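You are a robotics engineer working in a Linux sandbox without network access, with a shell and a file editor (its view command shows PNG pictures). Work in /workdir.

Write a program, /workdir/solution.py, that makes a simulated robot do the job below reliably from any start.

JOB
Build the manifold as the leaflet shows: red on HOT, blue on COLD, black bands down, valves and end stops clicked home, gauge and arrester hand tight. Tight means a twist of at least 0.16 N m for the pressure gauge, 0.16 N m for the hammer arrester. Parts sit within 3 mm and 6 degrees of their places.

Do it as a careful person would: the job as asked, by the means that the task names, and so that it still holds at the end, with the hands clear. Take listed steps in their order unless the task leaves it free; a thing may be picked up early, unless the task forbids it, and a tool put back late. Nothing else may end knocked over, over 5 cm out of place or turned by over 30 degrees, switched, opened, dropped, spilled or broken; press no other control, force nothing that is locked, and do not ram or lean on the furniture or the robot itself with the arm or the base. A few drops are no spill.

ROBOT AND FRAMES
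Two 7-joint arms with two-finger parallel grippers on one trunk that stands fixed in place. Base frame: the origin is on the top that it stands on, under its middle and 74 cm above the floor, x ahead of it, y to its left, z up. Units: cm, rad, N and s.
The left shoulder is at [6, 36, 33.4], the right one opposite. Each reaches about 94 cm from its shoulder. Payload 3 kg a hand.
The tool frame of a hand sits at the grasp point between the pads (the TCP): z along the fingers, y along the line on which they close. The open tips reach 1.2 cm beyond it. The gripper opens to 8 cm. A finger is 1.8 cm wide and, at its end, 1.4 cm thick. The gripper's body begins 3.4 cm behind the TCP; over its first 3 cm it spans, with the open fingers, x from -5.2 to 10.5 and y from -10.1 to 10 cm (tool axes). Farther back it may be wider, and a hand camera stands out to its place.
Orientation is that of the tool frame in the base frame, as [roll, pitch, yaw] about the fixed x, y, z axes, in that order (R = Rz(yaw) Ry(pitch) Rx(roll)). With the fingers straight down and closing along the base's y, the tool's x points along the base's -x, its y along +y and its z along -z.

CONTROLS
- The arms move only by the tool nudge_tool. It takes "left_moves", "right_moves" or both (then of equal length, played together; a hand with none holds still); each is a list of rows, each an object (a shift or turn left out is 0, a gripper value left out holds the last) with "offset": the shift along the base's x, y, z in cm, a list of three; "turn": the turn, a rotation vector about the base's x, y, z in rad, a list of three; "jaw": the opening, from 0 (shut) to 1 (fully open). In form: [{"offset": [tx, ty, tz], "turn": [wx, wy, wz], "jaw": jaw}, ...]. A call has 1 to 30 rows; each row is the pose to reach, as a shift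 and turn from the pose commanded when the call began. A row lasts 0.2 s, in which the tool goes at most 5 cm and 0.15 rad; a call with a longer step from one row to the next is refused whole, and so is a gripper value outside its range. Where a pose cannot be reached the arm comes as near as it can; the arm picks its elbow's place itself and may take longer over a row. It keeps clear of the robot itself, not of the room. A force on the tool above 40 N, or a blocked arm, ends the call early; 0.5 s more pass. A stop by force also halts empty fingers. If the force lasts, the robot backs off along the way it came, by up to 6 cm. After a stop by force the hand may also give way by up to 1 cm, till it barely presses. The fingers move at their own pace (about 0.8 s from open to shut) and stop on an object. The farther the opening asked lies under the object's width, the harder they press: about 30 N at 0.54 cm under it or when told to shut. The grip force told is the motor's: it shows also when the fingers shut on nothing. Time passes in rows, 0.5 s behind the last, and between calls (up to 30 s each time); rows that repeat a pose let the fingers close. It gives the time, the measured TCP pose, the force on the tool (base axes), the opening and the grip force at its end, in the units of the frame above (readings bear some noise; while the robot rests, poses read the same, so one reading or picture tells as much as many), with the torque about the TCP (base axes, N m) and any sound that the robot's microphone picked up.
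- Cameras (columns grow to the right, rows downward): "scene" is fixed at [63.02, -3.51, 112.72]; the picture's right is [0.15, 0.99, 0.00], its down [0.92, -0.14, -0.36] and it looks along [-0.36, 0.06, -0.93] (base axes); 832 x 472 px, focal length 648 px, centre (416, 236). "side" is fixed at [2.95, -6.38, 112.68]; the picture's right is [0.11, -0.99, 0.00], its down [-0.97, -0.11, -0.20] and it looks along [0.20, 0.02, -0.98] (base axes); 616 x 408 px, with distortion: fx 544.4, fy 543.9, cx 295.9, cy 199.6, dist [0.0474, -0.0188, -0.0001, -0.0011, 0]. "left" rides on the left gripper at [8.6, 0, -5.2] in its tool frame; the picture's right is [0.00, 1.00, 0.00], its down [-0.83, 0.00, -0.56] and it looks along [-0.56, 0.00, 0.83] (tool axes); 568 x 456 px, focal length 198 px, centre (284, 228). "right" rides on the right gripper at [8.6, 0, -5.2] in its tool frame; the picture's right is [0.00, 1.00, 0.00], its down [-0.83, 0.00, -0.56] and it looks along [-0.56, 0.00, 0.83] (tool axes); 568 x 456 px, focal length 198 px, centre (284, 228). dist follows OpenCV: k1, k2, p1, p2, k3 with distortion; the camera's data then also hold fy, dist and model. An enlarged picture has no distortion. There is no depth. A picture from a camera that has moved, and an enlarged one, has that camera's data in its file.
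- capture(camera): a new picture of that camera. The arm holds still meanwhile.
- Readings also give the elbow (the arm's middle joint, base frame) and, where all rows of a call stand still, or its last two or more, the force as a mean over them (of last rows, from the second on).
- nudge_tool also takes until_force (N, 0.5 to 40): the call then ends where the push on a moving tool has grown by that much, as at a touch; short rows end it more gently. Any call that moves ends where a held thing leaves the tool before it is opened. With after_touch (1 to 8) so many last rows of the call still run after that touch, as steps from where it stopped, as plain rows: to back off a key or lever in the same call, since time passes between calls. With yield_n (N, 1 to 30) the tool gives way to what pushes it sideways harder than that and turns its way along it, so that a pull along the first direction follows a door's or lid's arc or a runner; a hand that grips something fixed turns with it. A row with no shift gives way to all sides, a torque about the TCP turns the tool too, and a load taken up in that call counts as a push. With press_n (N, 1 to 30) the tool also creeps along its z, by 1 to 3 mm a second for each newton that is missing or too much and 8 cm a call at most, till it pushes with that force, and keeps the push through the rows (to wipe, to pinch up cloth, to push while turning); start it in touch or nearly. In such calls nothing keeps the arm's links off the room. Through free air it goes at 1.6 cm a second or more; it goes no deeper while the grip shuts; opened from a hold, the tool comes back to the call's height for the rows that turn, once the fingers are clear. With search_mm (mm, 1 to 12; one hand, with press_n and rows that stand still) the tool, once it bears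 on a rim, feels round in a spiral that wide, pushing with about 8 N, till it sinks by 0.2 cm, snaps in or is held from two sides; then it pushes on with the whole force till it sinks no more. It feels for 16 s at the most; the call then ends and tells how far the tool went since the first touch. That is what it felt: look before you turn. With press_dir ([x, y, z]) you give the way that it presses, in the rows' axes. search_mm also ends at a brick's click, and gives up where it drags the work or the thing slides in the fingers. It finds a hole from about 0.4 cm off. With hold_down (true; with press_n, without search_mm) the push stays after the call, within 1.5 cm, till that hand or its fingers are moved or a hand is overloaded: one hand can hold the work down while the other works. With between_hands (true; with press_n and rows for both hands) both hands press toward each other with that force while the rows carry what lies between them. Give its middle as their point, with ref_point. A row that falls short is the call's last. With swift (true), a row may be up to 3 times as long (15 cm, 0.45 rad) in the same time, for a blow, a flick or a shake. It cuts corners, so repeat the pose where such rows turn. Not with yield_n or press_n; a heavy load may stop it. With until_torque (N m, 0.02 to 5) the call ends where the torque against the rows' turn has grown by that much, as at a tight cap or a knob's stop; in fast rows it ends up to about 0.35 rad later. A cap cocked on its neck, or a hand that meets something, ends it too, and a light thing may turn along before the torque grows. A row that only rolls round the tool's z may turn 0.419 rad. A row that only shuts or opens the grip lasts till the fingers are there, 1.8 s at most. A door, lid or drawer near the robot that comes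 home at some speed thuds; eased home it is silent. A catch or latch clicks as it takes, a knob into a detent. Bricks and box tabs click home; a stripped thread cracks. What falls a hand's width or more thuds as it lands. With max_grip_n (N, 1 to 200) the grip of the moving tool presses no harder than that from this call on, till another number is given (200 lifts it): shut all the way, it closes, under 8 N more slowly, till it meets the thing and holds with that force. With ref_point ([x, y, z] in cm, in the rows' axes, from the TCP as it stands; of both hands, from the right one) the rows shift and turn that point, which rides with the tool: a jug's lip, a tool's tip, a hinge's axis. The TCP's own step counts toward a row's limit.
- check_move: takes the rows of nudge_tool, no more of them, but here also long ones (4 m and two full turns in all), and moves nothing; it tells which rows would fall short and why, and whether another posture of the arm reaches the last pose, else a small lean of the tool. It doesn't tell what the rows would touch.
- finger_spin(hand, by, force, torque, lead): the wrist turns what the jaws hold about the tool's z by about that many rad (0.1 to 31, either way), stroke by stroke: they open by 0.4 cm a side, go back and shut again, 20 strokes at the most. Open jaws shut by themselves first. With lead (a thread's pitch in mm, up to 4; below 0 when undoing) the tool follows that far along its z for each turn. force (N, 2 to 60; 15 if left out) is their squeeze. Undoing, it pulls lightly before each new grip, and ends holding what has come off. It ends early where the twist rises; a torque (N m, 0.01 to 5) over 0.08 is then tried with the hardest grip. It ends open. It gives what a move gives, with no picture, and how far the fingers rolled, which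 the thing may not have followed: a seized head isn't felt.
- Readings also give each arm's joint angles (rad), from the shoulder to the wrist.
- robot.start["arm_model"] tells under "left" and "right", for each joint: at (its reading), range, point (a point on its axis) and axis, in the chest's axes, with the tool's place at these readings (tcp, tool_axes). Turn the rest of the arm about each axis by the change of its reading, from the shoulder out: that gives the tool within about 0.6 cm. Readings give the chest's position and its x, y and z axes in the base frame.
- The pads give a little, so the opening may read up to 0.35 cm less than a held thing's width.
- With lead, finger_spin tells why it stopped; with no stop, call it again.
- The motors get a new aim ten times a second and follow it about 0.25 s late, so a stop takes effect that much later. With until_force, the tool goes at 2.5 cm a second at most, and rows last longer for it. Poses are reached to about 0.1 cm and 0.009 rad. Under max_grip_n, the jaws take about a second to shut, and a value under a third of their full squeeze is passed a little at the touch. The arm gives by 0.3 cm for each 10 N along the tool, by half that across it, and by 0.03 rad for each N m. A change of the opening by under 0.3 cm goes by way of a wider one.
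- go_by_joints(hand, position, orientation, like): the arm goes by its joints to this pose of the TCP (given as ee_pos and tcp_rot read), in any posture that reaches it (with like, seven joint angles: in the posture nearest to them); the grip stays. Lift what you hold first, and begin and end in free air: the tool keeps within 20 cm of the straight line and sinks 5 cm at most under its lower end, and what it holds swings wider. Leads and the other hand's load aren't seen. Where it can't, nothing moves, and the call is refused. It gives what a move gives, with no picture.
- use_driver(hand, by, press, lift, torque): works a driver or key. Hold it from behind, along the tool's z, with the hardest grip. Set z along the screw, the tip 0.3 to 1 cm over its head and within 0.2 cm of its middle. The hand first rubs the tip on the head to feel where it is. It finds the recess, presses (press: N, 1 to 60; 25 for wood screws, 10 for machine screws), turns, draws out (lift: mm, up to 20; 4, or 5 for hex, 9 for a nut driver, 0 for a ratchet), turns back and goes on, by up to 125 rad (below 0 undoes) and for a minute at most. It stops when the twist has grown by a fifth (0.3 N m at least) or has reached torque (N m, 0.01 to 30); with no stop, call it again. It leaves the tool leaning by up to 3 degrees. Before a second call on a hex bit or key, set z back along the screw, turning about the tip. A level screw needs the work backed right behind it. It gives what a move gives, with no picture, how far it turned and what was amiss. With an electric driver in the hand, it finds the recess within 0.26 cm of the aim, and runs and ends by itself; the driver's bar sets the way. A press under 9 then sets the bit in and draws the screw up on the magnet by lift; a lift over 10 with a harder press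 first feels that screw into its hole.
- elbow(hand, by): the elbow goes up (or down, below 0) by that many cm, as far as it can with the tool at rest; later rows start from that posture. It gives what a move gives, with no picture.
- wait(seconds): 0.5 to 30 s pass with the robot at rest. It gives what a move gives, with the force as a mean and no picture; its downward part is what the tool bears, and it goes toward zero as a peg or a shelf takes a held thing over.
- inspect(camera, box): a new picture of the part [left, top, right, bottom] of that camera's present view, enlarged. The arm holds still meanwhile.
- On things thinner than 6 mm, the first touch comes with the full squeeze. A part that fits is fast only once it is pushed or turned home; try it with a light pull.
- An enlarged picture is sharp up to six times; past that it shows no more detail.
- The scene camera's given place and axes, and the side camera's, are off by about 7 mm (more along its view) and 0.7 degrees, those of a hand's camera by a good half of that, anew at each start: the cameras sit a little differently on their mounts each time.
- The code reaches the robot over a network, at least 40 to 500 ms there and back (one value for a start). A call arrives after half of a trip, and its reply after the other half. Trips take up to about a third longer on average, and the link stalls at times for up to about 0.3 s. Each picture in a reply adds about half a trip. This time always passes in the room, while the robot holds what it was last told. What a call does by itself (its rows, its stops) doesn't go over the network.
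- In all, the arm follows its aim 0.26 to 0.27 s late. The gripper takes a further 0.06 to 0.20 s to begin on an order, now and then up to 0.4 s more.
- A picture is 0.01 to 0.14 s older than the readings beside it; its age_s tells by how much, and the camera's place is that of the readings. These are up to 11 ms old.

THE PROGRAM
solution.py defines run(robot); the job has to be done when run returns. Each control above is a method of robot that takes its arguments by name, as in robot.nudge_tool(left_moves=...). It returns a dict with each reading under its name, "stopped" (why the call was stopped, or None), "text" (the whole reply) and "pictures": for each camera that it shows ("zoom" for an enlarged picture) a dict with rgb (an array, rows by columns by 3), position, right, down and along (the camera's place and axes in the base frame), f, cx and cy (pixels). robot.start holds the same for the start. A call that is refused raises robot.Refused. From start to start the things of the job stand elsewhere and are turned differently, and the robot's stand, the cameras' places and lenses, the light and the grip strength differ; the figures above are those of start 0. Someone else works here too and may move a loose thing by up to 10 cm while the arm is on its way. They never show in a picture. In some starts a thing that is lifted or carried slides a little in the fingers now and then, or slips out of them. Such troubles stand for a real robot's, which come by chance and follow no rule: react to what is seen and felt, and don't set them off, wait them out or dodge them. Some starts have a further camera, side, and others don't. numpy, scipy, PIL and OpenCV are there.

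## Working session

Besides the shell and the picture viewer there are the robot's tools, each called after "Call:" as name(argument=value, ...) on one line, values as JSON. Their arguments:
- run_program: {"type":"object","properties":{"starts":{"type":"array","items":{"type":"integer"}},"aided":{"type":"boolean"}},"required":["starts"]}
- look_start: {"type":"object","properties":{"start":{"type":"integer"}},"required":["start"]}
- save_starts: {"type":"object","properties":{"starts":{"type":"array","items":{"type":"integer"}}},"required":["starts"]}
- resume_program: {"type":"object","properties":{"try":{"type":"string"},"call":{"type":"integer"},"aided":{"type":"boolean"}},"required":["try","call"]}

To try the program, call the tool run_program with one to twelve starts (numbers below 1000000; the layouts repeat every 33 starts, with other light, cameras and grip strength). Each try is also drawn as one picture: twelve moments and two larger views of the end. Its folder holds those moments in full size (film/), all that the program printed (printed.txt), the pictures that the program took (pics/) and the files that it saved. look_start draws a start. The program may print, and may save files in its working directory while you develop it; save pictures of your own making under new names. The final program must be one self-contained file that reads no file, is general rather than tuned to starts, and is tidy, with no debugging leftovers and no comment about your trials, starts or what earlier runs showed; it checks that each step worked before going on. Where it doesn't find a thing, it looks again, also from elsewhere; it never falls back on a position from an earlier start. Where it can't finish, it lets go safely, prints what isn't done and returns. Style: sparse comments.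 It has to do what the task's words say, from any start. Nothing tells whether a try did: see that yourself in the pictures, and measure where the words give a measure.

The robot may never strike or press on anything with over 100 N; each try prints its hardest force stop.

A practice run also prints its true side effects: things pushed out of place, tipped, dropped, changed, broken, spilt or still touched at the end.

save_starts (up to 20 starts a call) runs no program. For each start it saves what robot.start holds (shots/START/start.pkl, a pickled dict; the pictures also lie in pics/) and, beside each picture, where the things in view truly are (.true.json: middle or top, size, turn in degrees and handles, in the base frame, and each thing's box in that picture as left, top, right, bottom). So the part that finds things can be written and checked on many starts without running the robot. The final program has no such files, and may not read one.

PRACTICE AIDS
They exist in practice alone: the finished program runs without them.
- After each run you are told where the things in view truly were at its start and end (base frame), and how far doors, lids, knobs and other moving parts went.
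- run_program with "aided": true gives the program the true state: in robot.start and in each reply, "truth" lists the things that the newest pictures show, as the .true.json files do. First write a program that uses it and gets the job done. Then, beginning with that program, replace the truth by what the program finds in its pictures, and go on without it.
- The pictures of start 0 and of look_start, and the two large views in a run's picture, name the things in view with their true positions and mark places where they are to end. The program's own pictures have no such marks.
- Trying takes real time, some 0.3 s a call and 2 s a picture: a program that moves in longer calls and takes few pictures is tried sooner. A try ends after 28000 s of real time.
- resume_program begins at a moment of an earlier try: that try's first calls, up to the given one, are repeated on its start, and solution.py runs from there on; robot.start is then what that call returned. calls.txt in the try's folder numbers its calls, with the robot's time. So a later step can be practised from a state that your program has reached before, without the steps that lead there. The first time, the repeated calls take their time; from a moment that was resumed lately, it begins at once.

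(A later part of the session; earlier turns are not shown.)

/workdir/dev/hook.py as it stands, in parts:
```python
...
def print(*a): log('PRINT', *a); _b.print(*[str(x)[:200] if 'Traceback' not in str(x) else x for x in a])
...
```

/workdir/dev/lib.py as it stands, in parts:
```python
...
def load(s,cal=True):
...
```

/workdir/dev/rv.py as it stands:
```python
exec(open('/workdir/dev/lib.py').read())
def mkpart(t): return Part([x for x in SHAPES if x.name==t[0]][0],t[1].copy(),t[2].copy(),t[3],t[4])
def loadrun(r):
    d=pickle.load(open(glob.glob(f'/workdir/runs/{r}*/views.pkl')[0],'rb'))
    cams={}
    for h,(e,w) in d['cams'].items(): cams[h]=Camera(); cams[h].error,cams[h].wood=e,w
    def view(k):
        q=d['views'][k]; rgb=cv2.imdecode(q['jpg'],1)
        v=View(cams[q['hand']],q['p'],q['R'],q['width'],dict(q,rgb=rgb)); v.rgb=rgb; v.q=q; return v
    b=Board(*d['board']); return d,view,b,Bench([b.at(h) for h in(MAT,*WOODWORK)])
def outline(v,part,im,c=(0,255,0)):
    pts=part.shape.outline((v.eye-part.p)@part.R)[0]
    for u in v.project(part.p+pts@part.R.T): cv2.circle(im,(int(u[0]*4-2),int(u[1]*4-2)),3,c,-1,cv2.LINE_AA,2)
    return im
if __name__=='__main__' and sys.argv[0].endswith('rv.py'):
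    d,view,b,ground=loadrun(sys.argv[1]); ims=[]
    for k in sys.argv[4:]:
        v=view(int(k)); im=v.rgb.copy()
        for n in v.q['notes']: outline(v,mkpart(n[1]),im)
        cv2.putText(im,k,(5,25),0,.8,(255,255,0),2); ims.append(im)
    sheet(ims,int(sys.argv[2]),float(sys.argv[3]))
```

View /workdir/v/a.png

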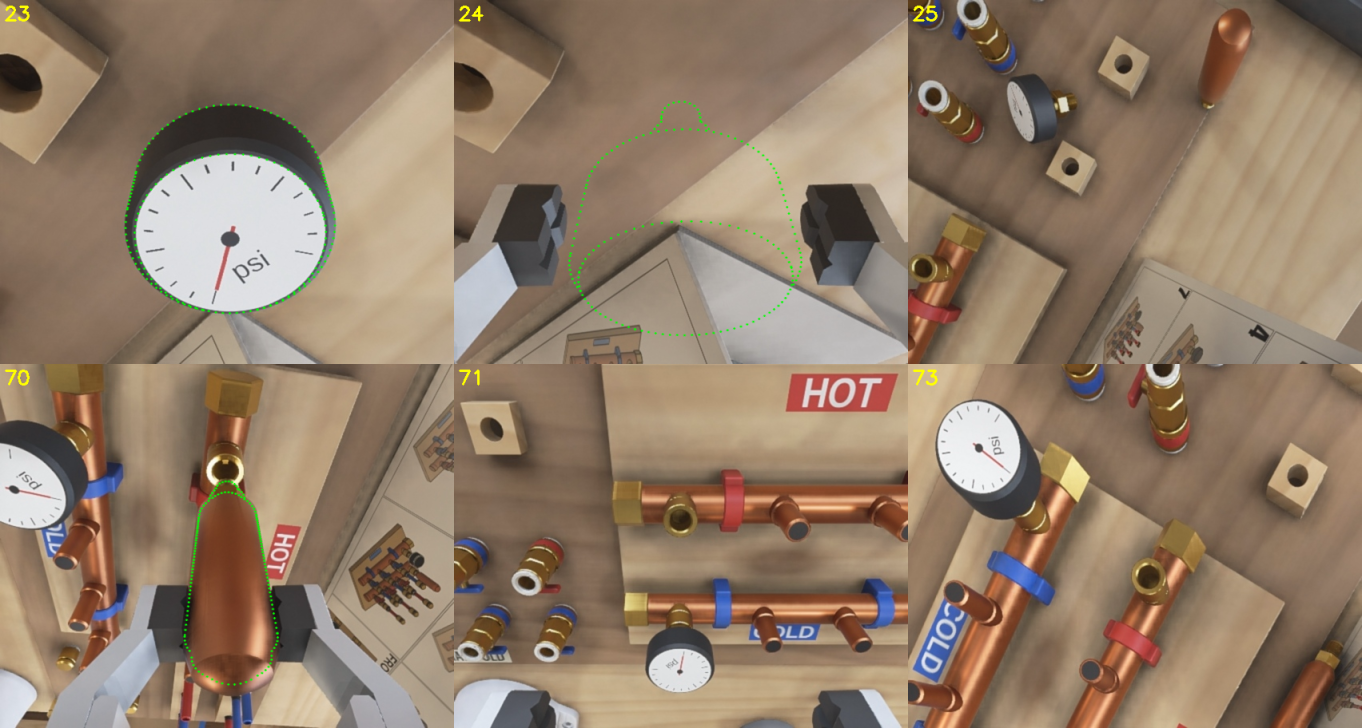

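```bash
cd /workdir && python3 dev/rv.py 029_start2 3 0.8 25 26 27 && cp v/a.png v/b.png; grep -v "joints\|cannot follow" runs/029_start4/printed.txt | cut -c1-190 | grep -n "3 on COLD\|SEARCH\|hold v1[1-3]" | sed -n '1,200p' | tail -42 | head -30; python3 dev/rv.py 029_start4 3 0.8 140 144 148
```

```text
104:[640 1306 1602]   start_in riser 3 on COLD True 0.03,0.04,1.55 F 0.09,0.44,0.35
108:[665 1336 1641] inspect v87 riser 3 on COLD True d -0.06,0.01,0.15 r -0.21,-1.35,-0.00 m0.68 | T -0.04,0.06,0.05 y-56 t1
154:[879 1679 2070]   SEARCH 32.81,-8.72,21.47 -0.50,0.20,2.30
155:[881 1698 2111]   start_in end stop 3 on COLD False -0.21,-0.04,3.57 F -0.93,-0.79,-0.27
164:[904 1736 2149]   hold v112 True d 0.01,0.00,-0.00 -0.00,-0.24,0.00 m0.84 y1.58 l-0.00
165:[911 1747 2163]   SEARCH 32.59,-8.30,21.37 -0.90,-0.20,1.30
166:[913 1766 2208]   start_in end stop 3 on COLD False -0.22,-0.08,3.48 F 0.72,-0.07,-0.33
168:[918 1775 2221]   hold v113 True d -0.06,-0.00,0.03 0.00,-0.82,0.00 m0.89 y0.52 l-0.00
173:[937 1804 2248]   hold v116 True d -0.06,-0.00,0.03 -0.00,-0.63,-0.00 m0.83 y1.57 l-0.00
174:[940 1810 2255]   SEARCH 32.61,-8.42,21.30 -1.00,0.30,1.90
175:[942 1828 2295]   start_in end stop 3 on COLD False -0.28,-0.15,3.42 F 0.23,0.03,0.43
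177:[947 1838 2308]   hold v117 True d -0.02,-0.00,0.00 -0.00,-0.68,-0.00 m1.00 y0.52 l0.01
182:[968 1869 2344]   hold v120 True d -0.02,0.00,-0.02 -0.00,-0.34,-0.00 m0.75 y1.57 l-0.00
183:[971 1875 2351]   SEARCH 32.64,-8.31,21.29 -0.50,1.20,1.80
184:[973 1894 2395]   start_in end stop 3 on COLD False -0.25,0.01,3.42 F -0.42,-0.10,0.82
186:[978 1902 2408]   hold v121 True d -0.07,-0.00,0.03 0.00,-0.92,0.00 m0.97 y0.53 l0.00
191:[998 1933 2433]   hold v124 True d -0.00,0.00,0.02 -0.00,-0.33,-0.00 m0.82 y1.58 l-0.00
192:[1005 1945 2442]   SEARCH 32.60,-8.35,21.42 -0.20,0.20,1.00
193:[1007 1964 2471]   start_in end stop 3 on COLD False -0.27,-0.04,3.43 F -0.12,-0.46,-0.41
195:[1012 1972 2480]   hold v125 True d -0.06,-0.00,0.02 0.00,-0.97,0.00 m1.00 y0.52 l-0.00
200:[1031 2001 2509]   hold v128 True d -0.04,-0.00,0.04 -0.00,-0.62,-0.00 m0.76 y1.56 l-0.01
201:[1038 2012 2522]   SEARCH 32.64,-8.29,21.34 0.20,-0.80,1.10
202:[1040 2031 2564]   start_in end stop 3 on COLD False -0.23,-0.05,3.45 F -0.22,0.37,0.96
204:[1045 2040 2576]   hold v129 True d -0.01,-0.00,-0.01 0.00,-0.78,0.00 m1.00 y0.52 l0.00
209:[1064 2069 2598]   hold v132 True d -0.01,0.00,0.01 -0.00,-0.42,-0.00 m0.83 y1.57 l0.00
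210:[1067 2074 2603]   SEARCH 32.58,-8.30,21.38 1.00,0.20,1.00
211:[1069 2093 2634]   start_in end stop 3 on COLD False -0.24,-0.04,3.48 F -0.83,-0.22,-0.02
213:[1074 2102 2644]   hold v133 True d -0.06,-0.00,0.04 -0.00,-0.89,0.00 m1.00 y0.52 l0.01
218:[1094 2133 2671]   hold v136 True d -0.03,0.00,-0.02 -0.00,-0.45,-0.00 m0.94 y1.56 l0.00
219:[1096 2137 2675]   SEARCH 32.64,-8.31,21.35 -0.70,0.70,1.20
```

```bash
cd /workdir && python3 -c "
import cv2,numpy as np
cv2.imwrite('v/a.png',np.vstack([cv2.imread('v/b.png'),cv2.imread('v/a.png')]))"
```

```text
(no output)
```

View /workdir/v/a.png

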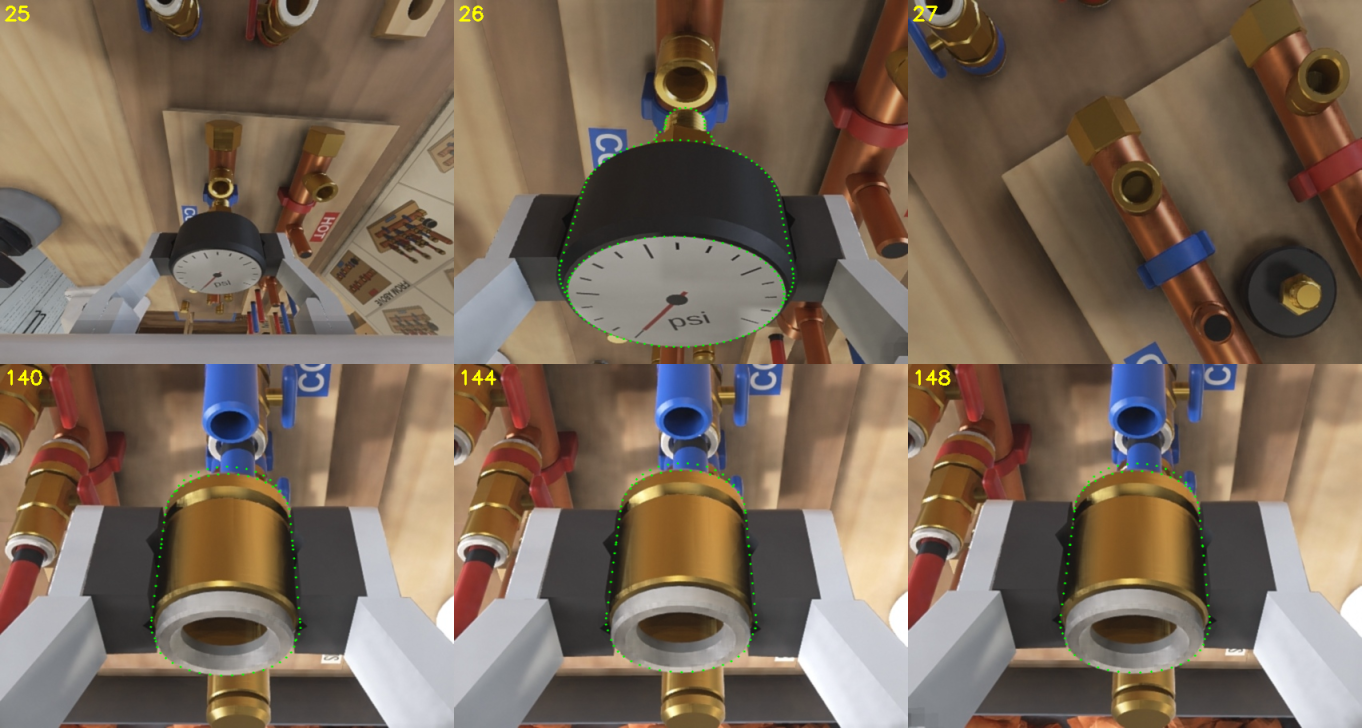

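```bash
cd /workdir && cat src/c_parts.py; grep -v "joints\|cannot follow" runs/029_start4/printed.txt | cut -c1-190 | sed -n '2,4p;146,153p'
```

```text
# ---------------------------------------------------------------- the parts


class Shape:
    """A stack of cylinders (from, to, radius, side colour, end colour) along z, measured from the foot."""

    def __init__(self, name, *stack, sunk=0.0):
        self.name, self.stack, self.sunk = name, np.array(stack, float), sunk
        self.length, self.radius = self.stack[:, 1].max(), self.stack[:, 2].max()

    def cast(self, origins, rays):
        """How far each ray goes till it meets the shape, and the colour there (WOOD where it passes by)."""
        low, high, r, side, end = self.stack.T
        origins, rays = np.broadcast_arrays(origins, rays + 1e-9)
        flat = (rays[:, :2] ** 2).sum(1, keepdims=True)
        nearest = -(rays[:, :2] * origins[:, :2]).sum(1, keepdims=True) / flat
        square = r ** 2 - ((origins[:, :2] + nearest * rays[:, :2]) ** 2).sum(1, keepdims=True)
        half = np.sqrt(np.maximum(square, 0) / flat)
        ends = (np.stack([low, high])[:, None] - origins[:, 2:]) / rays[:, 2:]
        enter = np.maximum(nearest - half, ends.min(0))
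        enter[(square < 0) | (enter > np.minimum(nearest + half, ends.max(0)))] = np.inf
        collet = (end == BORE) & ((nearest + half - ends.min(0)) * np.abs(rays[:, 2:]) < 0.24)
        colour = np.where(nearest - half > ends.min(0), side, np.where(collet, WHITE, end))[np.arange(len(rays)), enter.argmin(1)]
        return enter.min(1), np.where(np.isinf(enter.min(1)), WOOD, colour).astype(int)

    @cached_property
    def looks(self):
        """Seen from each of TILTS: points spread over the shape and around it, their colours, and its area."""
        step, reach = 0.08, np.hypot(self.length / 2, self.radius) + 0.6
        grid = plane((-reach, -self.radius - 0.6), (reach, self.radius + 0.6), step, 20.0)
        points, colours, areas = [], [], []
        for tilt in TILTS:
            R = turn([0, tilt, 0])
            origins = grid.reshape(-1, 3) @ R.T
            depth, colour = self.cast(origins + UP * self.length / 2, -R[:, 2])
            gap, nearest = ndi.distance_transform_edt(np.isinf(depth).reshape(grid.shape[:2]), step, return_indices=True)
            nearest = np.ravel_multi_index(nearest, gap.shape).ravel()
            picks = np.r_[spread(gap == 0, INSIDE), spread((gap > 0.2) & (gap < 0.55), AROUND)]
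            points.append(origins[picks] - depth[nearest[picks], None] * R[:, 2])
            colours.append(colour[nearest[picks]])
            areas.append((gap == 0).sum() * step ** 2)
        return np.float32(points), np.array(colours), np.array(areas)

    @cached_property
    def rims(self):
        """Points along every circle on the shape, and the circles' directions there."""
        circles = {(z, r) for z in self.stack[:, :2].ravel() for low, high, r in self.stack[:, :3] if low <= z <= high}
        spokes = [(z, r, heading(np.linspace(0, 2 * np.pi, int(36 * r), endpoint=False))) for z, r in sorted(circles)]
        return np.concatenate([out * r + UP * z for z, r, out in spokes]), np.cross(UP, np.concatenate([out for _, _, out in spokes]))

    def outline(self, eye):
        """The edges seen from the eye: points, directions across them, and the colours before and behind."""
        points, along = ([a] for a in self.rims)
        for low, high, r in self.stack[:, :3]:
            for side in (-1, 1):
                out = heading(bearing(eye) + side * np.arccos(min(1, r / np.hypot(*eye[:2]))))
                points.append(out * r + np.outer(np.arange(low + 0.1, high, 0.17), UP))
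                along.append(np.tile(UP, (len(points[-1]), 1)))
        points, along = np.concatenate(points), np.concatenate(along)
        across = unit(np.cross(points - eye, along))
        (near, before), (far, behind) = (self.cast(eye, points + shift * across - eye) for shift in (-0.002, 0.002))
        shown = (before != behind) & (np.abs(np.minimum(near, far) - 1) * np.linalg.norm(eye) < 0.4)
        return points[shown], across[shown], before[shown], behind[shown]


def spread(mask, count):
    """Flat indices of so many cells, evenly over the mask."""
    fractions = np.outer(np.arange(60 * count), [0.7548777, 0.5698403]) % 1
    cells = np.ravel_multi_index((fractions * mask.shape).astype(int).T, mask.shape)
    return np.resize(cells[mask.ravel()[cells]], count)


TILTS, INSIDE, AROUND = np.linspace(0, np.pi, 25), 110, 40
THREAD = [(0, 1.1, 0.63, BRASS, BRASS), (1.1, 1.9, 0.93, BRASS, BRASS)]
GAUGE = Shape("gauge", *THREAD, (1.9, 3.35, 0.5, BRASS, BRASS), (3.35, 5.2, 2.47, BLACK, BLACK), (5.2, 5.5, 2.22, BLACK, WHITE),
              sunk=1.9)
ARRESTER = Shape("arrester", *THREAD, (1.9, 2.8, 1.0, COPPER, COPPER), (2.8, 9.05, 1.37, COPPER, COPPER),
                 (9.05, 9.65, 1.11, COPPER, COPPER), (9.65, 9.95, 0.7, COPPER, COPPER), sunk=1.9)
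VALVE = Shape("valve", (0, 0.25, 1.2, WHITE, WHITE), (0.25, 2.1, 1.35, BRASS, BRASS), (0.65, 1.52, 1.42, PAINT, PAINT),
              (2.1, 4.1, 1.32, BRASS, BRASS), (4.1, 5.75, 1.12, BRASS, BRASS), (5.75, 5.98, 1.1, WHITE, WHITE),
              (-0.01, 5.99, 0.66, BORE, BORE))
RISER = Shape("riser", (0, 7.8, 0.45, PAINT, PAINT), (0.13, 7.67, 0.615, PAINT, PAINT), (2.0, 2.48, 0.63, BLACK, BLACK), sunk=1.9)
STOP = Shape("end stop", (0, 0.25, 1.05, WHITE, WHITE), (0.25, 2.3, 1.15, BRASS, BRASS), (2.3, 2.5, 1.05, BRASS, BRASS),
             (-0.01, 1.0, 0.66, BORE, BORE))
THREADED = (GAUGE, ARRESTER)
SHAPES = (*THREADED, VALVE, RISER, STOP)
HANDLE = Shape("handle", (0, 3.0, 0.15, PAINT, PAINT), (0.12, 2.88, 0.29, PAINT, PAINT))
HANDLE_POINTS = np.array(every([2.05, 2.35], np.linspace(-1.35, 1.35, 10), [2.85, 3.1, 3.35])).T


@dataclass(eq=False)
class Part:
    """A shape at its foot p, with axes R: z along it, and for a valve x towards the handle."""
    shape: Shape
    p: np.ndarray
    R: np.ndarray
    colour: int = None
    match: float = 0.0

    def at(self, height):
        return self.p + self.R[:, 2] * height

    @property
    def middle(self):
        return self.at(self.shape.length / 2)

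    @property
    def top(self):
        return self.at(self.shape.length)

    @property
    def upright(self):
        return self.R[2, 2] > 0.97

    @property
    def standing(self):
        return abs(self.R[2, 2]) > 0.97

    def carried(self, p, R):
        """From a tool's frame into the base frame."""
        return replace(self, p=p + R @ self.p, R=R @ self.R)

    def within(self, p, R):
        return self.carried(-p @ R, R.T)

    def tool_for(self, hold):
        """The tool's pose that has the part here, if it is held so."""
        R = self.R @ hold.R.T
        return self.p - R @ hold.p, R

    def shifted(self, by):
        return replace(self, p=self.p + by)

    def reversed(self):
        return replace(self, p=self.top, R=self.R * [1, -1, -1])

    def hulls(self, grow=0.0):
        """Its convex pieces, each as points around it."""
        spokes = heading(np.linspace(0, 2 * np.pi, 16, endpoint=False))
        pieces = [np.r_[spokes * (r + grow) + UP * (low - grow), spokes * (r + grow) + UP * (high + grow)]
                  for low, high, r in self.shape.stack[:, :3]]
        if self.shape is VALVE:
            pieces.append(box([1.0, -1.5, 2.6], [2.5, 1.5, 3.6], grow))
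        return [self.p + piece @ self.R.T for piece in pieces]


# What a pixel that looks like each material (columns) says for a surface of each material (rows).
WORTH = np.float32([[1.0, 0.4, 0.0, 0.0, 0.5, 0.3, -0.8],
                    [0.0, 1.0, 0.2, -0.8, 0.2, 0.0, -0.8],
                    [-0.3, 0.1, 1.0, -0.8, -0.3, 0.0, -0.8],
                    [-0.3, -0.5, -0.8, 1.0, -0.3, 0.0, -0.8],
                    [0.1, -0.3, -0.3, -0.3, 1.0, 0.0, -0.5],
                    [0.0, -0.2, 0.0, 0.0, -0.2, 1.0, -0.6],
                    [-0.2, -0.1, 1.0, 1.0, -0.2, 0.0, -0.8],
                    [0.6, 0.3, 0.0, 0.0, 0.0, 1.0, -0.3],
                    [-0.5, -0.5, -0.5, -0.5, 0.0, 0.0, 1.0]])


class Search:
    """Finds parts by trying poses of their shapes against the colours in several views."""

    def __init__(self, views, known, ground):
        self.views, self.ground, self.maps = views, ground, []
        self.random = np.random.default_rng(0)
        for view in views:
            worth = np.concatenate([np.int8(view.materials(rows) @ WORTH[:WOOD].T * 80) for rows in np.array_split(view.rgb, 12)])
            worth[view.cover(known)] = 0
            self.maps.append(worth)

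    def explain(self, part):
        for view, worth in zip(self.views, self.maps):
            mask = view.cover(part.hulls(0.1))
            worth[mask] = np.minimum(worth[mask], 0)

    def seeds(self, low, high):
        """Places that look like metal or paint, or like the gauge, from all sides."""
        found = []
        images = [np.dstack([m[..., [BRASS, COPPER, PAINT]].max(-1), m[..., [WHITE, BLACK]].max(-1)]).clip(0).view(np.uint8)
                  for m in self.maps]
        for z in (1.5, 2.8, 4.2, 5.8):
            grid = plane(low, high, 0.4, z).astype(np.float32)
            total, count = 0, 0.2
            for view, image in zip(self.views, images):
                uv = view.project(grid)
                seen = (view.shows(uv) * view.trust(grid))[..., None]
                total, count = total + seen * sample(image, uv) / 80, count + seen
            for score, blur in zip(np.moveaxis(total / count, -1, 0), (1.0, 2.5)):
                score = ndi.gaussian_filter(score, blur) - 0.8 * ndi.gaussian_filter(score, 9.0)
                peaks = (score == ndi.maximum_filter(score, 5)) & (score > 0.3)
                found += zip(score[peaks] / blur, grid[peaks])
        kept = []
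        for _, point in sorted(found, key=lambda entry: -entry[0]):
            if all(np.linalg.norm((point - other)[:2]) > 1.5 for other in kept):
                kept.append(point)
        return kept

    def best_views(self, point):
        trust = np.array([v.trust(point) * v.sees(point) for v in self.views])
        return [(k, trust[k], np.linalg.norm(self.views[k].eye - point)) for k in np.argsort(-trust)[:5] if trust[k] > 0.15 * trust.max()]

    def score(self, shape, middles, axes, chosen, only=None):
        """For each pose, how well the pixels agree with the shape (-1 to 1), and the area that it shows."""
        points, colours, areas = shape.looks
        total, area, weights = 0, 0, 1e-6
        for k, trust, distance in chosen:
            view, worth = self.views[k], self.maps[k]
            towards = unit(view.eye - middles)
            tilt = np.rint(np.arccos((towards * axes).sum(1).clip(-1, 1)) / TILTS[1]).astype(int)
            uv = view.project(points[tilt] @ np.float32(frame(axes, towards)).transpose(0, 2, 1) + np.float32(middles)[:, None])
            u, v = view.cells(uv)
            says = worth[v, u, colours[tilt]] * view.shows(uv) / 80
            counts = (points[tilt, :, 2] > shape.sunk - shape.length / 2) | (says > 0) | (axes[:, 2:] < 0.9)
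            counts &= True if only is None else colours[tilt] == only
            inside = (says * counts)[:, :INSIDE].sum(1) / (counts[:, :INSIDE].sum(1) + 1e-6)
            total += trust * (inside - 0.6 * np.maximum(says[:, INSIDE:], 0).mean(1))
            area, weights = area + trust * areas[tilt] * distance ** 2 / ((view.eye - middles) ** 2).sum(1), weights + trust
        return total / weights, area / weights

    def try_shape(self, shape, seed, chosen):
        """The best standing, upside-down or lying pose of the shape near the seed."""
        rng, best = self.random, []
        for rise in (1, 0) if shape in (RISER, ARRESTER) else (1, 0, -1):
            count = 60 if rise else 300
            axes = heading(rng.uniform(0, 7, count)) * (1 - abs(rise)) + UP * rise
            middles = seed + rng.normal(0, 0.4 * shape.radius + 0.2, (count, 3))
            middles += axes * rng.uniform(-0.4, 0.4, (count, 1)) * shape.length
            rest = shape.length / 2 if rise else shape.radius
            middles[:, 2] = rest + rng.choice([0, 0.9, 0.9, 0.9, 2.8], count)
            for step, needed in ((0.4, -0.3), (0.3, 0.0), (0.2, 0.1), (0.12, 0.15), (0.07, 0.2), (0, 1)):
                match, area = self.score(shape, middles, axes, chosen)
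                top = np.argsort(-match * area)[:5]
                if match.max() < needed:
                    break
                picks = np.r_[top, np.repeat(top, [16, 8, 5, 3, 3])]
                jitter = rng.normal(0, step, (2, len(picks), 3)) * (np.arange(len(picks)) >= 5)[:, None]
                middles = middles[picks] + jitter[0]
                axes = unit(axes[picks] + jitter[1] * (1 - abs(rise)) * 2 / shape.length)
                middles[:, 2] = middles[:, 2].clip(rest - 0.3, rest + 3.2)
            p, R = middles[top[0]] - axes[top[0]] * shape.length / 2, frame(axes[top[0]], [0.8, 0.6, 0.013])
            best.append(((match[top[0]] + 0.04 * (rise > 0)) * area[top[0]], Part(shape, p, R)))
        return max(best, key=lambda entry: entry[0])[1]

    def merit(self, part):
        chosen = self.best_views(part.middle)
        if not chosen:
            return 0.0
        pose = part.shape, part.middle[None], part.R[None, :, 2], chosen
        (part.match,), (area,) = self.score(*pose)
        telling = ({VALVE: WHITE, GAUGE: WHITE} if part.upright else {VALVE: PAINT, GAUGE: BRASS, RISER: BLACK}).get(part.shape)
        if part.match < 0.28 or self.score(*pose, only=telling)[0][0] < 0.1:
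            return 0.0
        return (part.match - 0.1) * area

    def parts(self, seeds, shapes):
        pool = []
        for seed in seeds:
            chosen = self.best_views(seed)
            if len(chosen) < min(2, len(self.views)):
                continue
            around = seed + box([-0.6] * 3, [0.6] * 3)
            seen = np.mean([self.views[k].colours(around).mean(0) for k, _, _ in chosen], 0)
            clues = {GAUGE: seen[BLACK] + seen[WHITE] - 0.4, ARRESTER: seen[COPPER], VALVE: seen[BRASS], RISER: seen[RED] + seen[BLUE],
                     STOP: seen[BRASS]}
            pool += [self.try_shape(shape, seed, chosen) for shape in SHAPES if shape in shapes and clues[shape] > 0.13]
        found = []
        while pool:
            merits = [self.merit(part) for part in pool]
            best = pool[int(np.argmax(merits))]
            pool = [part for part, merit in zip(pool, merits) if merit > 0 and part is not best]
            if max(merits) <= 0:
                break
            best = settle(best, [self.views[k] for k, _, _ in self.best_views(best.middle)], all_hulls(found), self.ground)
            if best.match > 0.45:
                self.explain(best)
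                found.append(best)
                pool = [part for part in pool if np.linalg.norm(part.middle - best.middle) > 1.6]
        return found


def all_hulls(parts, grow=0.0):
    return [hull for part in parts for hull in part.hulls(grow)]


def settle(guess, views, others, ground):
    """Fits a resting part to the views, with its colour, its right end up and its handle."""
    poses = [guess, guess.reversed()] if guess.shape is RISER or not guess.upright else [guess]
    if guess.shape is STOP and not guess.upright:
        poses.append(Part(STOP, guess.middle - UP * STOP.length / 2, np.eye(3)))
    fits = [refine(pose, views, others, ground, (1, 1, 1, *[0.015 if pose.standing else 0.2] * 3)) for pose in poses]
    return dress(max(fits, key=lambda fit: fit.match + 0.05 * fit.upright), views)


def dress(part, views):
    """Settles a part's colour, and where a valve's handle points."""
    if part.shape is VALVE:
        rolls = part.R @ turn(np.outer(np.arange(0, 2 * np.pi, 0.01), UP))
        points = part.p + HANDLE_POINTS @ rolls.transpose(0, 2, 1)
    elif part.shape is RISER:
        rolls, points = [part.R], part.at(np.linspace(3, 7.5, 20)[None, :, None])
    else:
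        return part
    seen = sum(view.trust(part.middle) * view.colours(points)[..., RED:BLUE + 1] for view in views)
    seen = ndi.gaussian_filter1d(seen.mean(1), 8, axis=0, mode="wrap")
    roll, colour = np.unravel_index(seen.argmax(), seen.shape)
    return replace(part, R=rolls[roll], colour=RED + int(colour))


def true_handle(part, views, others, ground):
    """A valve turned a little, to where the edges of its handle show."""
    if part.shape is not VALVE:
        return part
    guess = Part(HANDLE, np.array([2.2, -1.5, 3.1]), frame([0, 1, 0], UP)).carried(part.p, part.R)
    handle = refine(guess, views, others, ground, (0.15, 0.3, 0.03, 0.01, 0.01, 0.15), part.R, 0.3).within(part.p, part.R)
    angle = 0.7 * bearing(handle.middle) + 0.3 * (bearing(handle.R[:, 2]) - np.pi / 2)
    return replace(part, R=part.R @ turn(UP * angle)) if handle.match > 0.55 else part


def edge_offsets(part, view, reach, hidden, ground):
    """For points on the part's outline: the direction across it, and how far off the picture shows that edge."""
    points, across, before, behind = part.shape.outline((view.eye - part.p) @ part.R)
    points, across = part.p + points @ part.R.T, across @ part.R.T
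    sight = points[:, None] + unit(view.eye - points)[:, None] * np.arange(0, 4, 0.4)[:, None]
    under = ground.height(ground.bare, sight)
    bare = ((under < 2) | (sight[..., 2] > under + 0.2)).all(1)
    pixel = np.linalg.norm(view.eye - part.middle) / view.f
    step, span = 0.5 * pixel, int(max(4, 0.2 / pixel))
    offsets = step * np.arange(-int(reach / step) - span - 2, int(reach / step) + span + 3)
    uv = view.project(points[:, None] + across[:, None] * offsets[:, None])
    clear = bare & view.shows(uv).all(1) & (sample(hidden, uv).max(1) == 0)
    pixels = sample(view.rgb, uv)
    says = np.cumsum(np.einsum("nsk,nk->ns", view.materials(pixels), WORTH[behind] - WORTH[before]), 1)
    change = (says[:, 2 * span:] - 2 * says[:, span:-span] + says[:, :-2 * span]) / span
    slope = np.linalg.norm(np.diff(ndi.gaussian_filter1d(np.sqrt(pixels + 12), 1.5, axis=1), axis=1), axis=-1)[:, span:1 - span]
    middles = offsets[span:-span] + step / 2
    peak = (slope * ramp(change, 0.2, 1.5) * (1.5 - np.abs(middles) / (reach + pixel))).argmax(1)
    rows, near = np.arange(len(peak)), np.abs(np.arange(len(middles)) - peak[:, None]) <= 3
    weight = np.maximum(slope - 0.5 * slope[rows, peak, None], 1e-9) * near
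    found = weight @ middles / weight.sum(1)
    return points[clear], across[clear], found[clear], (ramp(change[rows, peak], 0.3, 1.0) / (0.02 + 0.4 * pixel))[clear]


def refine(part, views, others, ground, give, axes=np.eye(3), reach=0.4):
    """Fits the pose to the edges in the views; give is how far it may shift along and turn about the axes.
    Returns the fitted part, whose match is the share of its outline that was found."""
    guess, fit = part, replace(part)
    views = [view for view in views if view.sees(part.middle)]
    hidden = [view.cover([hull for hull in others if not behind_part(hull, part, view)]).view(np.uint8) for view in views]
    prior = np.kron(np.eye(2), axes.T) / np.array(give)[:, None]
    fit.match = 0.0
    for wide in np.geomspace(reach, 0.1, 5) if views else ():
        points, across, found, sure = map(np.concatenate, zip(*(edge_offsets(fit, v, wide, h, ground) for v, h in zip(views, hidden))))
        if (sure > 0).sum() < 12:
            return replace(guess, match=0.0)
        rows = np.c_[across, np.cross(points - fit.middle, across)]
        drift, step = np.r_[fit.middle - guess.middle, rotvec(fit.R @ guess.R.T)], np.zeros(6)
        for scale in (0.7 * wide, 0.4 * wide, 0.25 * wide, 0.25 * wide):
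            weight = 0.1 * sure ** 2 / (1 + ((rows @ step - found) / scale) ** 2)
            step = np.linalg.solve(rows.T * weight @ rows + prior.T @ prior, rows.T @ (weight * found) - prior.T @ prior @ drift)
        middle, fit.R = fit.middle + step[:3], turn(step[3:]) @ fit.R
        fit.p = middle - fit.R[:, 2] * fit.shape.length / 2
        fit.match = np.mean((sure > 0) & (np.abs(rows @ step - found) < 0.1))
    return fit


def behind_part(hull, part, view):
    return np.linalg.norm(hull - view.eye, axis=1).min() > np.linalg.norm(part.middle - view.eye) + part.shape.length / 3


[98 156 148] search 37.50,-1.48,0.00 60 views 0 23 [1, 1, 6, 6, 6] end(17.25,-23.20,1.13 ax 1.00,0.00,0.03 m0.80) missing []
[100 176 165] GRASP left gau(51.02,27.33,0.90 m0.90) y-0.96 l0.00 cost 0.0 open 6.2
[108 189 178]   held gau(-0.04,0.00,4.51 ax 0.01,-0.00,-1.00 m0.96) w 4.82
[833 1603 1976]   held end(0.01,-0.00,1.75 ax -0.00,-0.00,-1.00 m0.92) w 2.24
[839 1612 1985]   hold v105 True d -0.09,-0.00,0.10 0.00,1.25,-0.00 m1.00 y1.73 l-0.00
[846 1624 1996]   start_in end stop 2 on COLD True -0.21,-0.01,1.09 F -0.02,-0.03,0.17
[853 1634 2013]   heard snap
[853 1634 2013]   unload from 0.21,-0.22,6.36 foot 32.53,-1.30,17.72
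[860 1643 2031] GRASP right end(17.25,-23.20,1.13 ax 1.00,0.00,0.03 m0.80) y0.00 l0.65 cost 7.9 open 3.5
[869 1661 2044]   held end(0.96,-0.00,1.66 ax -0.69,-0.00,-0.72 m0.72) w 2.23
[876 1674 2062]   hold v108 True d 0.02,-0.00,0.03 -0.01,1.30,0.01 m0.52 y2.01 l-0.76
```

```bash
cd /workdir && cat src/b_view.py
```

```text
# ---------------------------------------------------------------- pictures

LENS_PLACE = np.array([8.6, 0.0, -5.15])
LENS_AXES = frame([-0.563, 0.0, 0.8265], [0.0, 1.0, 0.0])
BRASS, COPPER, RED, BLUE, WHITE, BLACK, PAINT, BORE, WOOD = range(9)


def ramp(x, low, high):
    return np.clip((x - low) / (high - low), 0, 1)


def chroma(rgb):
    log = np.log(np.float32(rgb) + 12)
    return log[..., :2] - log[..., 1:]


def hand_boxes(width, grow=0.0):
    """The gripper in its tool frame: the fingers, the palm, and then what lies behind the camera."""
    half = width / 2
    finger = [box([-0.9, half, -0.8], [0.9, half + 1.4, 1.2], grow), box([-1.05, half, -3.6], [1.05, half + 2.6, -0.8], grow)]
    return [*finger, *(piece * [1, -1, 1] for piece in finger), box([-2.0, -10.3, -5.5], [2.0, 10.3, -3.5], grow),
            box([-3.1, -10.3, -12], [3.1, 10.3, -5.5], grow), box([-5.3, -1.6, -8.5], [10.8, 1.6, -3.4], grow),
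            box([-4.0, -9.5, -17], [4.0, 9.5, -12], grow), box([-4.5, -4.5, -26], [4.5, 4.5, -12], grow)]


class Camera:
    """A hand camera: the error of its mount and the colour that it gives bare wood."""

    def __init__(self):
        self.error = np.zeros(6)
        self.wood = np.zeros(2)

    def place(self, p, R, error=None):
        error = self.error if error is None else error
        return p + R @ (LENS_PLACE + LENS_AXES @ error[:3]), R @ LENS_AXES @ turn(error[3:])


class View:
    def __init__(self, camera, p, R, width, picture):
        self.camera, self.p, self.R = camera, p, R
        self.f, self.centre = float(picture["f"]), np.float32([picture["cx"], picture["cy"]])
        self.rgb = cv2.GaussianBlur(np.ascontiguousarray(picture["rgb"], np.uint8), (0, 0), 0.6)
        self.settle()
        self.blind = self.cover([p + hull @ R.T for hull in hand_boxes(width, 0.12)[:5]])

    def settle(self):
        self.eye, self.axes = self.camera.place(self.p, self.R)

    @cached_property
    def light(self):
        """How bright wood is in this picture."""
        pixels = self.rgb[::6, ::6].reshape(-1, 3)
        off = np.linalg.norm(chroma(pixels) - self.camera.wood, axis=1)
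        return float(np.median(pixels[off <= max(0.12, np.quantile(off, 0.05)), 1]))

    def materials(self, rgb):
        """How far each pixel looks like brass, copper, red, blue, white, black, or none of them."""
        a, b = np.moveaxis(chroma(rgb) - np.float32(self.camera.wood), -1, 0)
        light = np.log((np.float32(rgb[..., 1]) + 12) / (self.light + 12))
        red, blue = ramp(a - 2 * np.maximum(b, 0), 0.25, 0.45), ramp(-b, 0.27, 0.42)
        brass = ramp(b, 0.1, 0.27) * ramp(b - a, -0.05, 0.1)
        copper = ramp(a, 0.13, 0.25) * ramp(a - b, -0.05, 0.08) * (1 - red)
        white = ramp(-a - b, 0.1, 0.24) * ramp(light, -0.25, 0.1) * (1 - blue)
        black = ramp(-light - 1.2 * (a + b), 0.4, 0.8) * ramp(-light, 0.1, 0.3) * (1 - blue)
        classes = [brass, copper, red, blue, white, black]
        return np.stack(classes + [np.maximum(1 - sum(classes), 0)], -1)

    def project(self, points):
        local = (points - self.eye.astype(points.dtype)) @ self.axes.astype(points.dtype)
        return self.centre + local[..., :2] * (self.f / np.maximum(local[..., 2:], 0.1))

    def onto(self, uv, z):
        """Where the line of sight through a pixel comes down to that height."""
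        ray = self.axes @ np.r_[uv - self.centre, self.f]
        return self.eye + ray * (z - self.eye[2]) / ray[2]

    def trust(self, points):
        """High where the view is sharp and steep enough to tell what stands there."""
        offset = self.eye - points
        distance = np.linalg.norm(offset, axis=-1)
        return np.minimum(self.f / distance / 10, 1) ** 2 * ramp(offset[..., 2] / distance, 0.2, 0.6)

    def sees(self, points):
        return self.shows(self.project(points))

    def cells(self, uv):
        return uv[..., 0].astype(int).clip(0, self.rgb.shape[1] - 1), uv[..., 1].astype(int).clip(0, self.rgb.shape[0] - 1)

    def shows(self, uv):
        """Inside the picture and clear of the hand itself."""
        u, v = self.cells(uv)
        return (u > 0) & (v > 0) & (u < self.rgb.shape[1] - 1) & (v < self.rgb.shape[0] - 1) & ~self.blind[v, u]

    def cover(self, hulls):
        mask = np.zeros(self.rgb.shape[:2], np.uint8)
        for hull in hulls:
            if ((hull - self.eye) @ self.axes[:, 2]).min() > 0.5:
                cv2.fillConvexPoly(mask, cv2.convexHull(np.rint(self.project(hull) - 0.5).astype(np.int32)), 1)
        return mask > 0

    def pixels(self, points):
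        return sample(self.rgb, self.project(points))

    def colours(self, points):
        return self.materials(self.pixels(points)) * self.sees(points)[..., None]


def sample(image, uv):
    flat = (uv.reshape(-1, 2) - 0.5).astype(np.float32)
    count = len(flat)
    flat = np.resize(flat, (count // 500 + 1, 500, 2))
    out = cv2.remap(image, flat, None, cv2.INTER_LINEAR, borderMode=cv2.BORDER_REPLICATE)
    return np.float32(out.reshape(flat.size // 2, -1)[:count]).reshape(uv.shape[:-1] + image.shape[2:])


def plane(low, high, step, z):
    x, y = np.meshgrid(np.arange(low[0], high[0], step), np.arange(low[1], high[1], step), indexing="ij")
    return np.stack([x, y, np.full_like(x, z)], -1)


def ring(inner, outer, step):
    x = np.arange(-int(outer / step), int(outer / step) + 1) * step
    r = np.hypot(*np.meshgrid(x, x))
    kernel = ((r >= inner) & (r <= outer)).astype(np.float32)
    return kernel / kernel.sum()
```

```bash
cd /workdir && cut -c1-230 runs/029_start6/printed.txt | awk -F'[][ ]' '$2>=915' | grep -v "cannot follow left" | head -40; echo; grep -c "cannot follow" runs/029_start*/printed.txt; grep -h "cannot follow" runs/029_start{3,8,9,10}/printed.txt | cut -c1-200 | head
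```

```text
end stop 2 on COLD: the hand did not get to the end stop
[928 1702 2138] search 13.63,-17.32,2.00 14 views 107 3 [0, 0, 0, 0, 1] end(12.71,-17.15,0.89 ax 1.00,-0.08,0.02 m0.73) missing ['end stop 2 on COLD', 'end stop 3 on COLD']
[931 1706 2142]   joints right 0.57,-0.29,-0.94,2.48,-0.07,1.26,0.43 40.38,-47.47,23.96 y-0.70 l0.45 roll -1.12
[936 1714 2149]   joints right 0.99,-1.03,-0.83,2.82,-0.72,1.26,-1.34 36.33,-31.50,28.03 y2.09 l-0.00 roll 1.16
[940 1718 2153]   joints right 1.46,-0.78,-1.23,2.56,-0.85,1.08,-1.96 46.40,-27.51,23.96 y2.79 l0.00 roll 1.80
[944 1722 2156]   joints right 1.33,-0.87,-1.12,2.53,-0.82,1.22,-2.04 46.43,-31.54,28.00 y2.79 l0.00 roll 1.90
[958 1746 2174]   joints right 1.98,-0.66,-0.91,2.73,-0.64,0.96,-2.25 22.41,-3.35,24.11 y-2.45 l0.00 roll 1.94
[962 1750 2178]   joints right 2.48,-0.34,-1.81,2.20,-0.43,0.90,-2.21 49.60,-4.53,23.92 y3.14 l0.00 roll 1.73
[966 1754 2181]   joints right 2.66,-0.49,-1.89,1.95,-0.53,1.09,-2.49 53.51,-0.56,28.05 y-2.79 l0.00 roll 2.06
[987 1783 2207] search 32.50,-1.49,0.00 60 views 110 12 [0, 0, 0, 0, 2] end(12.12,47.89,0.87 ax 1.00,-0.07,0.02 m0.74) end(12.81,-17.16,1.10 ax 0.99,-0.08,0.11 m0.71) missing []
[991 1796 2218] GRASP right end(12.81,-17.16,1.10 ax 0.99,-0.08,0.11 m0.71) y0.12 l0.45 cost 27.7 open 3.5
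[994 1802 2222]   joints right 1.96,-0.55,-1.48,3.02,-0.54,0.69,1.01 17.77,-16.95,9.00 y0.12 l0.45 roll -1.49
[998 1808 2227]   confirm v123 -0.06,-0.00,-0.22 m0.65
[999 1810 2228]   held end(0.99,0.00,1.24 ax -0.84,-0.00,-0.54 m0.65) w 2.24
[1000 1812 2232]    right hand out of re row 3 (row 3: the arm would meet the robot's body; short by 0.9 cm and 0.0 rad) 2.71,-0.43,-2.13,3.03,-0.34,0.36,0.83 14.24,-17.23,2.86 y0.14 l0.52 roll -1.54
[1000 1812 2232]   start_in end stop 2 on COLD False -14.83,-15.97,-15.59 F -0.22,-0.17,-0.57
[1000 1812 2232] set_down
[1001 1812 2237]   cannot follow right 24.58,-33.78,2.55 y0.79 l0.57 roll -0.30 ["row 1, 2, 3 (row 1: the arm would meet the robot's body; short by 17.2 cm and 0.0 rad; another posture of the "] 2.71,-0.43,-2.13,3.03,-0.34,0.36,0.
[1002 1812 2238]   cannot follow right 24.68,-24.03,2.55 y-0.26 l0.57 roll -1.43 ["row 1, 2 (row 1: the arm would meet the robot's body; short by 17.2 cm and 0.0 rad; another posture of the arm"] 2.71,-0.43,-2.13,3.03,-0.34,0.36,0
[1003 1812 2239]   cannot follow right 28.61,-36.10,2.55 y-0.52 l0.57 roll -1.19 ["row 1, 2, 3, 4, 5 (row 1: the arm would meet the robot's body; short by 17.2 cm and 0.0 rad; another posture o"] 2.71,-0.43,-2.13,3.03,-0.34,0.36,0
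[1004 1812 2240]   cannot follow right 28.52,-38.19,2.55 y-1.05 l0.57 roll -1.52 ["row 1, 2, 3, 4, 5 (row 1: the arm would meet the robot's body; short by 17.2 cm and 0.0 rad; another posture o"] 2.71,-0.43,-2.13,3.03,-0.34,0.36,0
[1005 1812 2241]   cannot follow right 28.52,-36.19,2.55 y-1.05 l0.57 roll -1.58 ["row 1, 2, 3, 4, 5 (row 1: the arm would meet the robot's body; short by 17.2 cm and 0.0 rad; another posture o"] 2.71,-0.43,-2.13,3.03,-0.34,0.36,0
[1006 1812 2241]   cannot follow right 24.57,-37.78,2.55 y0.79 l0.57 roll -0.15 ["row 1, 2, 3 (row 1: the arm would meet the robot's body; short by 17.2 cm and 0.0 rad; another posture of the "] 2.71,-0.43,-2.13,3.03,-0.34,0.36,0.
[1007 1812 2242]   cannot follow right 54.57,-38.23,1.65 y-0.79 l0.57 roll -1.48 ["row 1, 2 (row 1: the arm would meet the robot's body; short by 15.2 cm and 0.0 rad; another posture of the arm"] 2.71,-0.43,-2.13,3.03,-0.34,0.36,0
[1008 1812 2243]   cannot follow right 30.61,-36.11,2.55 y-0.52 l0.57 roll -1.20 ["row 1, 2, 3, 4, 5 (row 1: the arm would meet the robot's body; short by 17.2 cm and 0.0 rad; another posture o"] 2.71,-0.43,-2.13,3.03,-0.34,0.36,0
[1009 1812 2245]   cannot follow right 58.32,-38.31,1.65 y-1.83 l0.57 roll -2.36 ["row 1, 2, 3, 4 (row 1: the arm would meet the robot's body; short by 15.2 cm and 0.0 rad; another posture of t"] 2.71,-0.43,-2.13,3.03,-0.34,0.36,0
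[1010 1812 2246]   cannot follow right 26.58,-18.19,2.55 y-1.05 l0.57 roll -2.17 ["row 1, 2, 3, 4 (row 1: the arm would meet the robot's body; short by 17.2 cm and 0.0 rad; another posture of t"] 2.71,-0.43,-2.13,3.03,-0.34,0.36,0
Stopped: there is no place to put the end stop down
[1010 1812 2246] set_down
[1011 1812 2251]   cannot follow right 24.58,-33.78,2.55 y0.79 l0.57 roll -0.30 ["row 1, 2, 3 (row 1: the arm would meet the robot's body; short by 17.2 cm and 0.0 rad; another posture of the "] 2.71,-0.43,-2.13,3.03,-0.34,0.36,0.
[1012 1812 2251]   cannot follow right 24.68,-24.03,2.55 y-0.26 l0.57 roll -1.43 ["row 1, 2 (row 1: the arm would meet the robot's body; short by 17.2 cm and 0.0 rad; another posture of the arm"] 2.71,-0.43,-2.13,3.03,-0.34,0.36,0
[1013 1812 2252]   cannot follow right 28.61,-36.10,2.55 y-0.52 l0.57 roll -1.19 ["row 1, 2, 3, 4, 5 (row 1: the arm would meet the robot's body; short by 17.2 cm and 0.0 rad; another posture o"] 2.71,-0.43,-2.13,3.03,-0.34,0.36,0
[1014 1812 2254]   cannot follow right 28.52,-36.19,2.55 y-1.05 l0.57 roll -1.58 ["row 1, 2, 3, 4, 5 (row 1: the arm would meet the robot's body; short by 17.2 cm and 0.0 rad; another posture o"] 2.71,-0.43,-2.13,3.03,-0.34,0.36,0
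[1015 1812 2255]   cannot follow right 28.52,-38.19,2.55 y-1.05 l0.57 roll -1.52 ["row 1, 2, 3, 4, 5 (row 1: the arm would meet the robot's body; short by 17.2 cm and 0.0 rad; another posture o"] 2.71,-0.43,-2.13,3.03,-0.34,0.36,0
[1016 1812 2255]   cannot follow right 24.57,-37.78,2.55 y0.79 l0.57 roll -0.15 ["row 1, 2, 3 (row 1: the arm would meet the robot's body; short by 17.2 cm and 0.0 rad; another posture of the "] 2.71,-0.43,-2.13,3.03,-0.34,0.36,0.
[1017 1812 2256]   cannot follow right 24.60,-27.78,2.55 y0.79 l0.57 roll -0.50 ["row 1, 2 (row 1: the arm would meet the robot's body; short by 17.2 cm and 0.0 rad; another posture of the arm"] 2.71,-0.43,-2.13,3.03,-0.34,0.36,0.
[1018 1812 2256]   cannot follow right 24.64,-25.84,2.55 y0.52 l0.57 roll -0.77 ["row 1, 2 (row 1: the arm would meet the robot's body; short by 17.2 cm and 0.0 rad; another posture of the arm"] 2.71,-0.43,-2.13,3.03,-0.34,0.36,0.
[1019 1812 2258]   cannot follow right 54.57,-38.23,1.65 y-0.79 l0.57 roll -1.48 ["row 1, 2 (row 1: the arm would meet the robot's body; short by 15.2 cm and 0.0 rad; another posture of the arm"] 2.71,-0.43,-2.13,3.03,-0.34,0.36,0
[1020 1812 2258]   cannot follow right 20.64,-25.82,2.55 y0.52 l0.57 roll -0.85 ["row 1, 2, 4 (row 1: the arm would meet the robot's body; short by 15.2 cm and 0.0 rad; another posture of the "] 2.71,-0.43,-2.13,3.03,-0.34,0.36,0.
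there is no place to put the end stop down

runs/029_start0/printed.txt:6
runs/029_start1/printed.txt:120
runs/029_start10/printed.txt:0
runs/029_start2/printed.txt:0
runs/029_start3/printed.txt:0
runs/029_start4/printed.txt:0
runs/029_start5/printed.txt:120
runs/029_start6/printed.txt:24
runs/029_start7/printed.txt:120
runs/029_start8/printed.txt:0
runs/029_start9/printed.txt:0
```

```bash
cd /workdir && cat dev/kin.py; python3 - <<'E'
import pickle
s=pickle.load(open('/workdir/shots/0/start.pkl','rb'))
m=s['arm_model']['right']
for k,v in m.items(): print(k,v)
E
grep -v "joints\|cannot follow" runs/029_start9/printed.txt | cut -c1-200 | grep -B6 -A8 "stopped: .*force\|stopped: .*40" | head -40
```

```text
class Chain:
    def __init__(s, model, origin):
        s.at=np.array(model['at']); s.lo,s.hi=np.array(model['range']).T
        s.pt=np.array(model['point'])+origin; s.ax=np.array(model['axis']); s.ax/=np.linalg.norm(s.ax,axis=1)[:,None]
        s.tcp=np.array(model['tcp'])+origin; s.R=np.array(model['tool_axes']).T
    def fk(s,q):
        n=len(q); R=np.tile(np.eye(3),(n,1,1)); t=np.zeros((n,3)); P=[];A=[]
        for j in range(7):
            p=R@s.pt[j]+t; a=R@s.ax[j]; P.append(p);A.append(a)
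            Q=Rot.from_rotvec(a*(q[:,j]-s.at[j])[:,None]).as_matrix()
            R=Q@R; t=np.einsum('nij,nj->ni',Q,t-p)+p
        return R@s.tcp+t,R@s.R,np.stack(P,1),np.stack(A,1)
    def ik(s,p,R,q,it=40,m=0.06):
        q=np.array(q,float)
        for i in range(it):
            t,Q,P,A=s.fk(q)
            e=np.c_[(p-t)/20,Rot.from_matrix(R@Q.transpose(0,2,1)).as_rotvec()]
            J=np.concatenate([np.cross(A,t[:,None]-P)/20,A],2).transpose(0,2,1)
            for k in range(2):
                d=np.einsum('nij,ni->nj',J,np.linalg.solve(J@J.transpose(0,2,1)+0.003*np.eye(6),e[...,None])[...,0])
                if k==0: J=J*~(((q<=s.lo+m)&(d<0))|((q>=s.hi-m)&(d>0)))[:,None,:]
            q=np.clip(q+d*np.minimum(1,0.4/(abs(d).max(1,keepdims=True)+1e-9)),s.lo+m,s.hi-m)
        return q,np.linalg.norm(e,axis=1)<0.005
def grasp(yaw,lean): return down(yaw)*Rot.from_rotvec([0,lean,0])
at [0.00995, 0.27367, -0.011, 1.74777, 0.00314, 1.12015, -0.00209]
range [[-2.86234, 2.86234], [-1.72788, 1.72788], [-2.86234, 2.86234], [0.10472, 3.03687], [-2.86234, 2.86234], [-0.57596, 3.12414], [-3.64774, 2.07694]]
point [[6.0, -36.0, 0.0], [6.0, -36.0, 0.0], [14.54, -35.92, 30.43], [22.48, -35.93, 28.2], [60.64, -35.98, 18.9], [60.64, -35.98, 18.9], [69.44, -36.0, 8.2]]
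axis [[0.0, 0.0, 1.0], [-0.0099, 1.0, 0.0], [0.2702, 0.0027, 0.9628], [0.0007, 1.0, -0.003], [0.9002, -0.0019, -0.4355], [0.0021, 1.0, -0.0001], [0.0, -0.0001, -1.0]]
slides [False, False, False, False, False, False, False]
tcp [69.44, -36.0, -1.8]
tool_axes [[-1.0, -0.0001, 0.0], [-0.0001, 1.0, -0.0001], [0.0, -0.0001, -1.0]]
[357 839 958]   held bval(-2.53,0.00,5.05 ax 0.44,0.00,-0.90 m0.94) w 2.37
[364 846 969]   hold v57 True d -0.18,0.01,0.22 -0.27,0.50,0.44 m0.97 y-1.21 l0.45
[369 856 982]   start_in valve 1 on COLD True 0.06,0.01,1.50 F 0.16,0.07,0.13
[380 871 1043]   heard snap
[380 871 1043]   unload from -0.05,0.87,14.75 foot 27.71,5.46,7.44
[391 886 1066] GRASP left bval(29.51,31.51,0.90 m0.74) y0.52 l0.45 cost 3.3 open 3.7
[400 901 1077]   stopped: stopped in row 1 (left hand): the force on the tool passed its limit at 40 N (the readings are from after the stop); the commanded pose is now the mea
[400 901 1077]   held bval(-2.47,-0.00,5.02 ax 0.44,0.00,-0.90 m0.96) w 2.3
[408 917 1100]   hold v61 True d 0.00,0.00,0.03 0.00,-0.80,0.00 m0.95 y2.35 l0.46
[413 926 1116]   start_in valve 2 on COLD True 0.02,-0.01,1.66 F 0.39,0.37,3.00
[422 939 1143]   heard snap
[422 939 1143]   unload from 0.34,-1.13,13.14 foot 27.74,-1.55,7.79
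[433 954 1171] GRASP left bval(24.01,32.03,0.90 m0.72) y-0.26 l0.60 cost 3.5 open 3.7
[443 978 1183]   held bval(-3.23,-0.00,4.69 ax 0.56,-0.00,-0.83 m0.90) w 2.28
[450 986 1194]   hold v65 True d -0.26,0.01,0.30 0.59,0.75,-0.88 m0.79 y-0.26 l0.59
```

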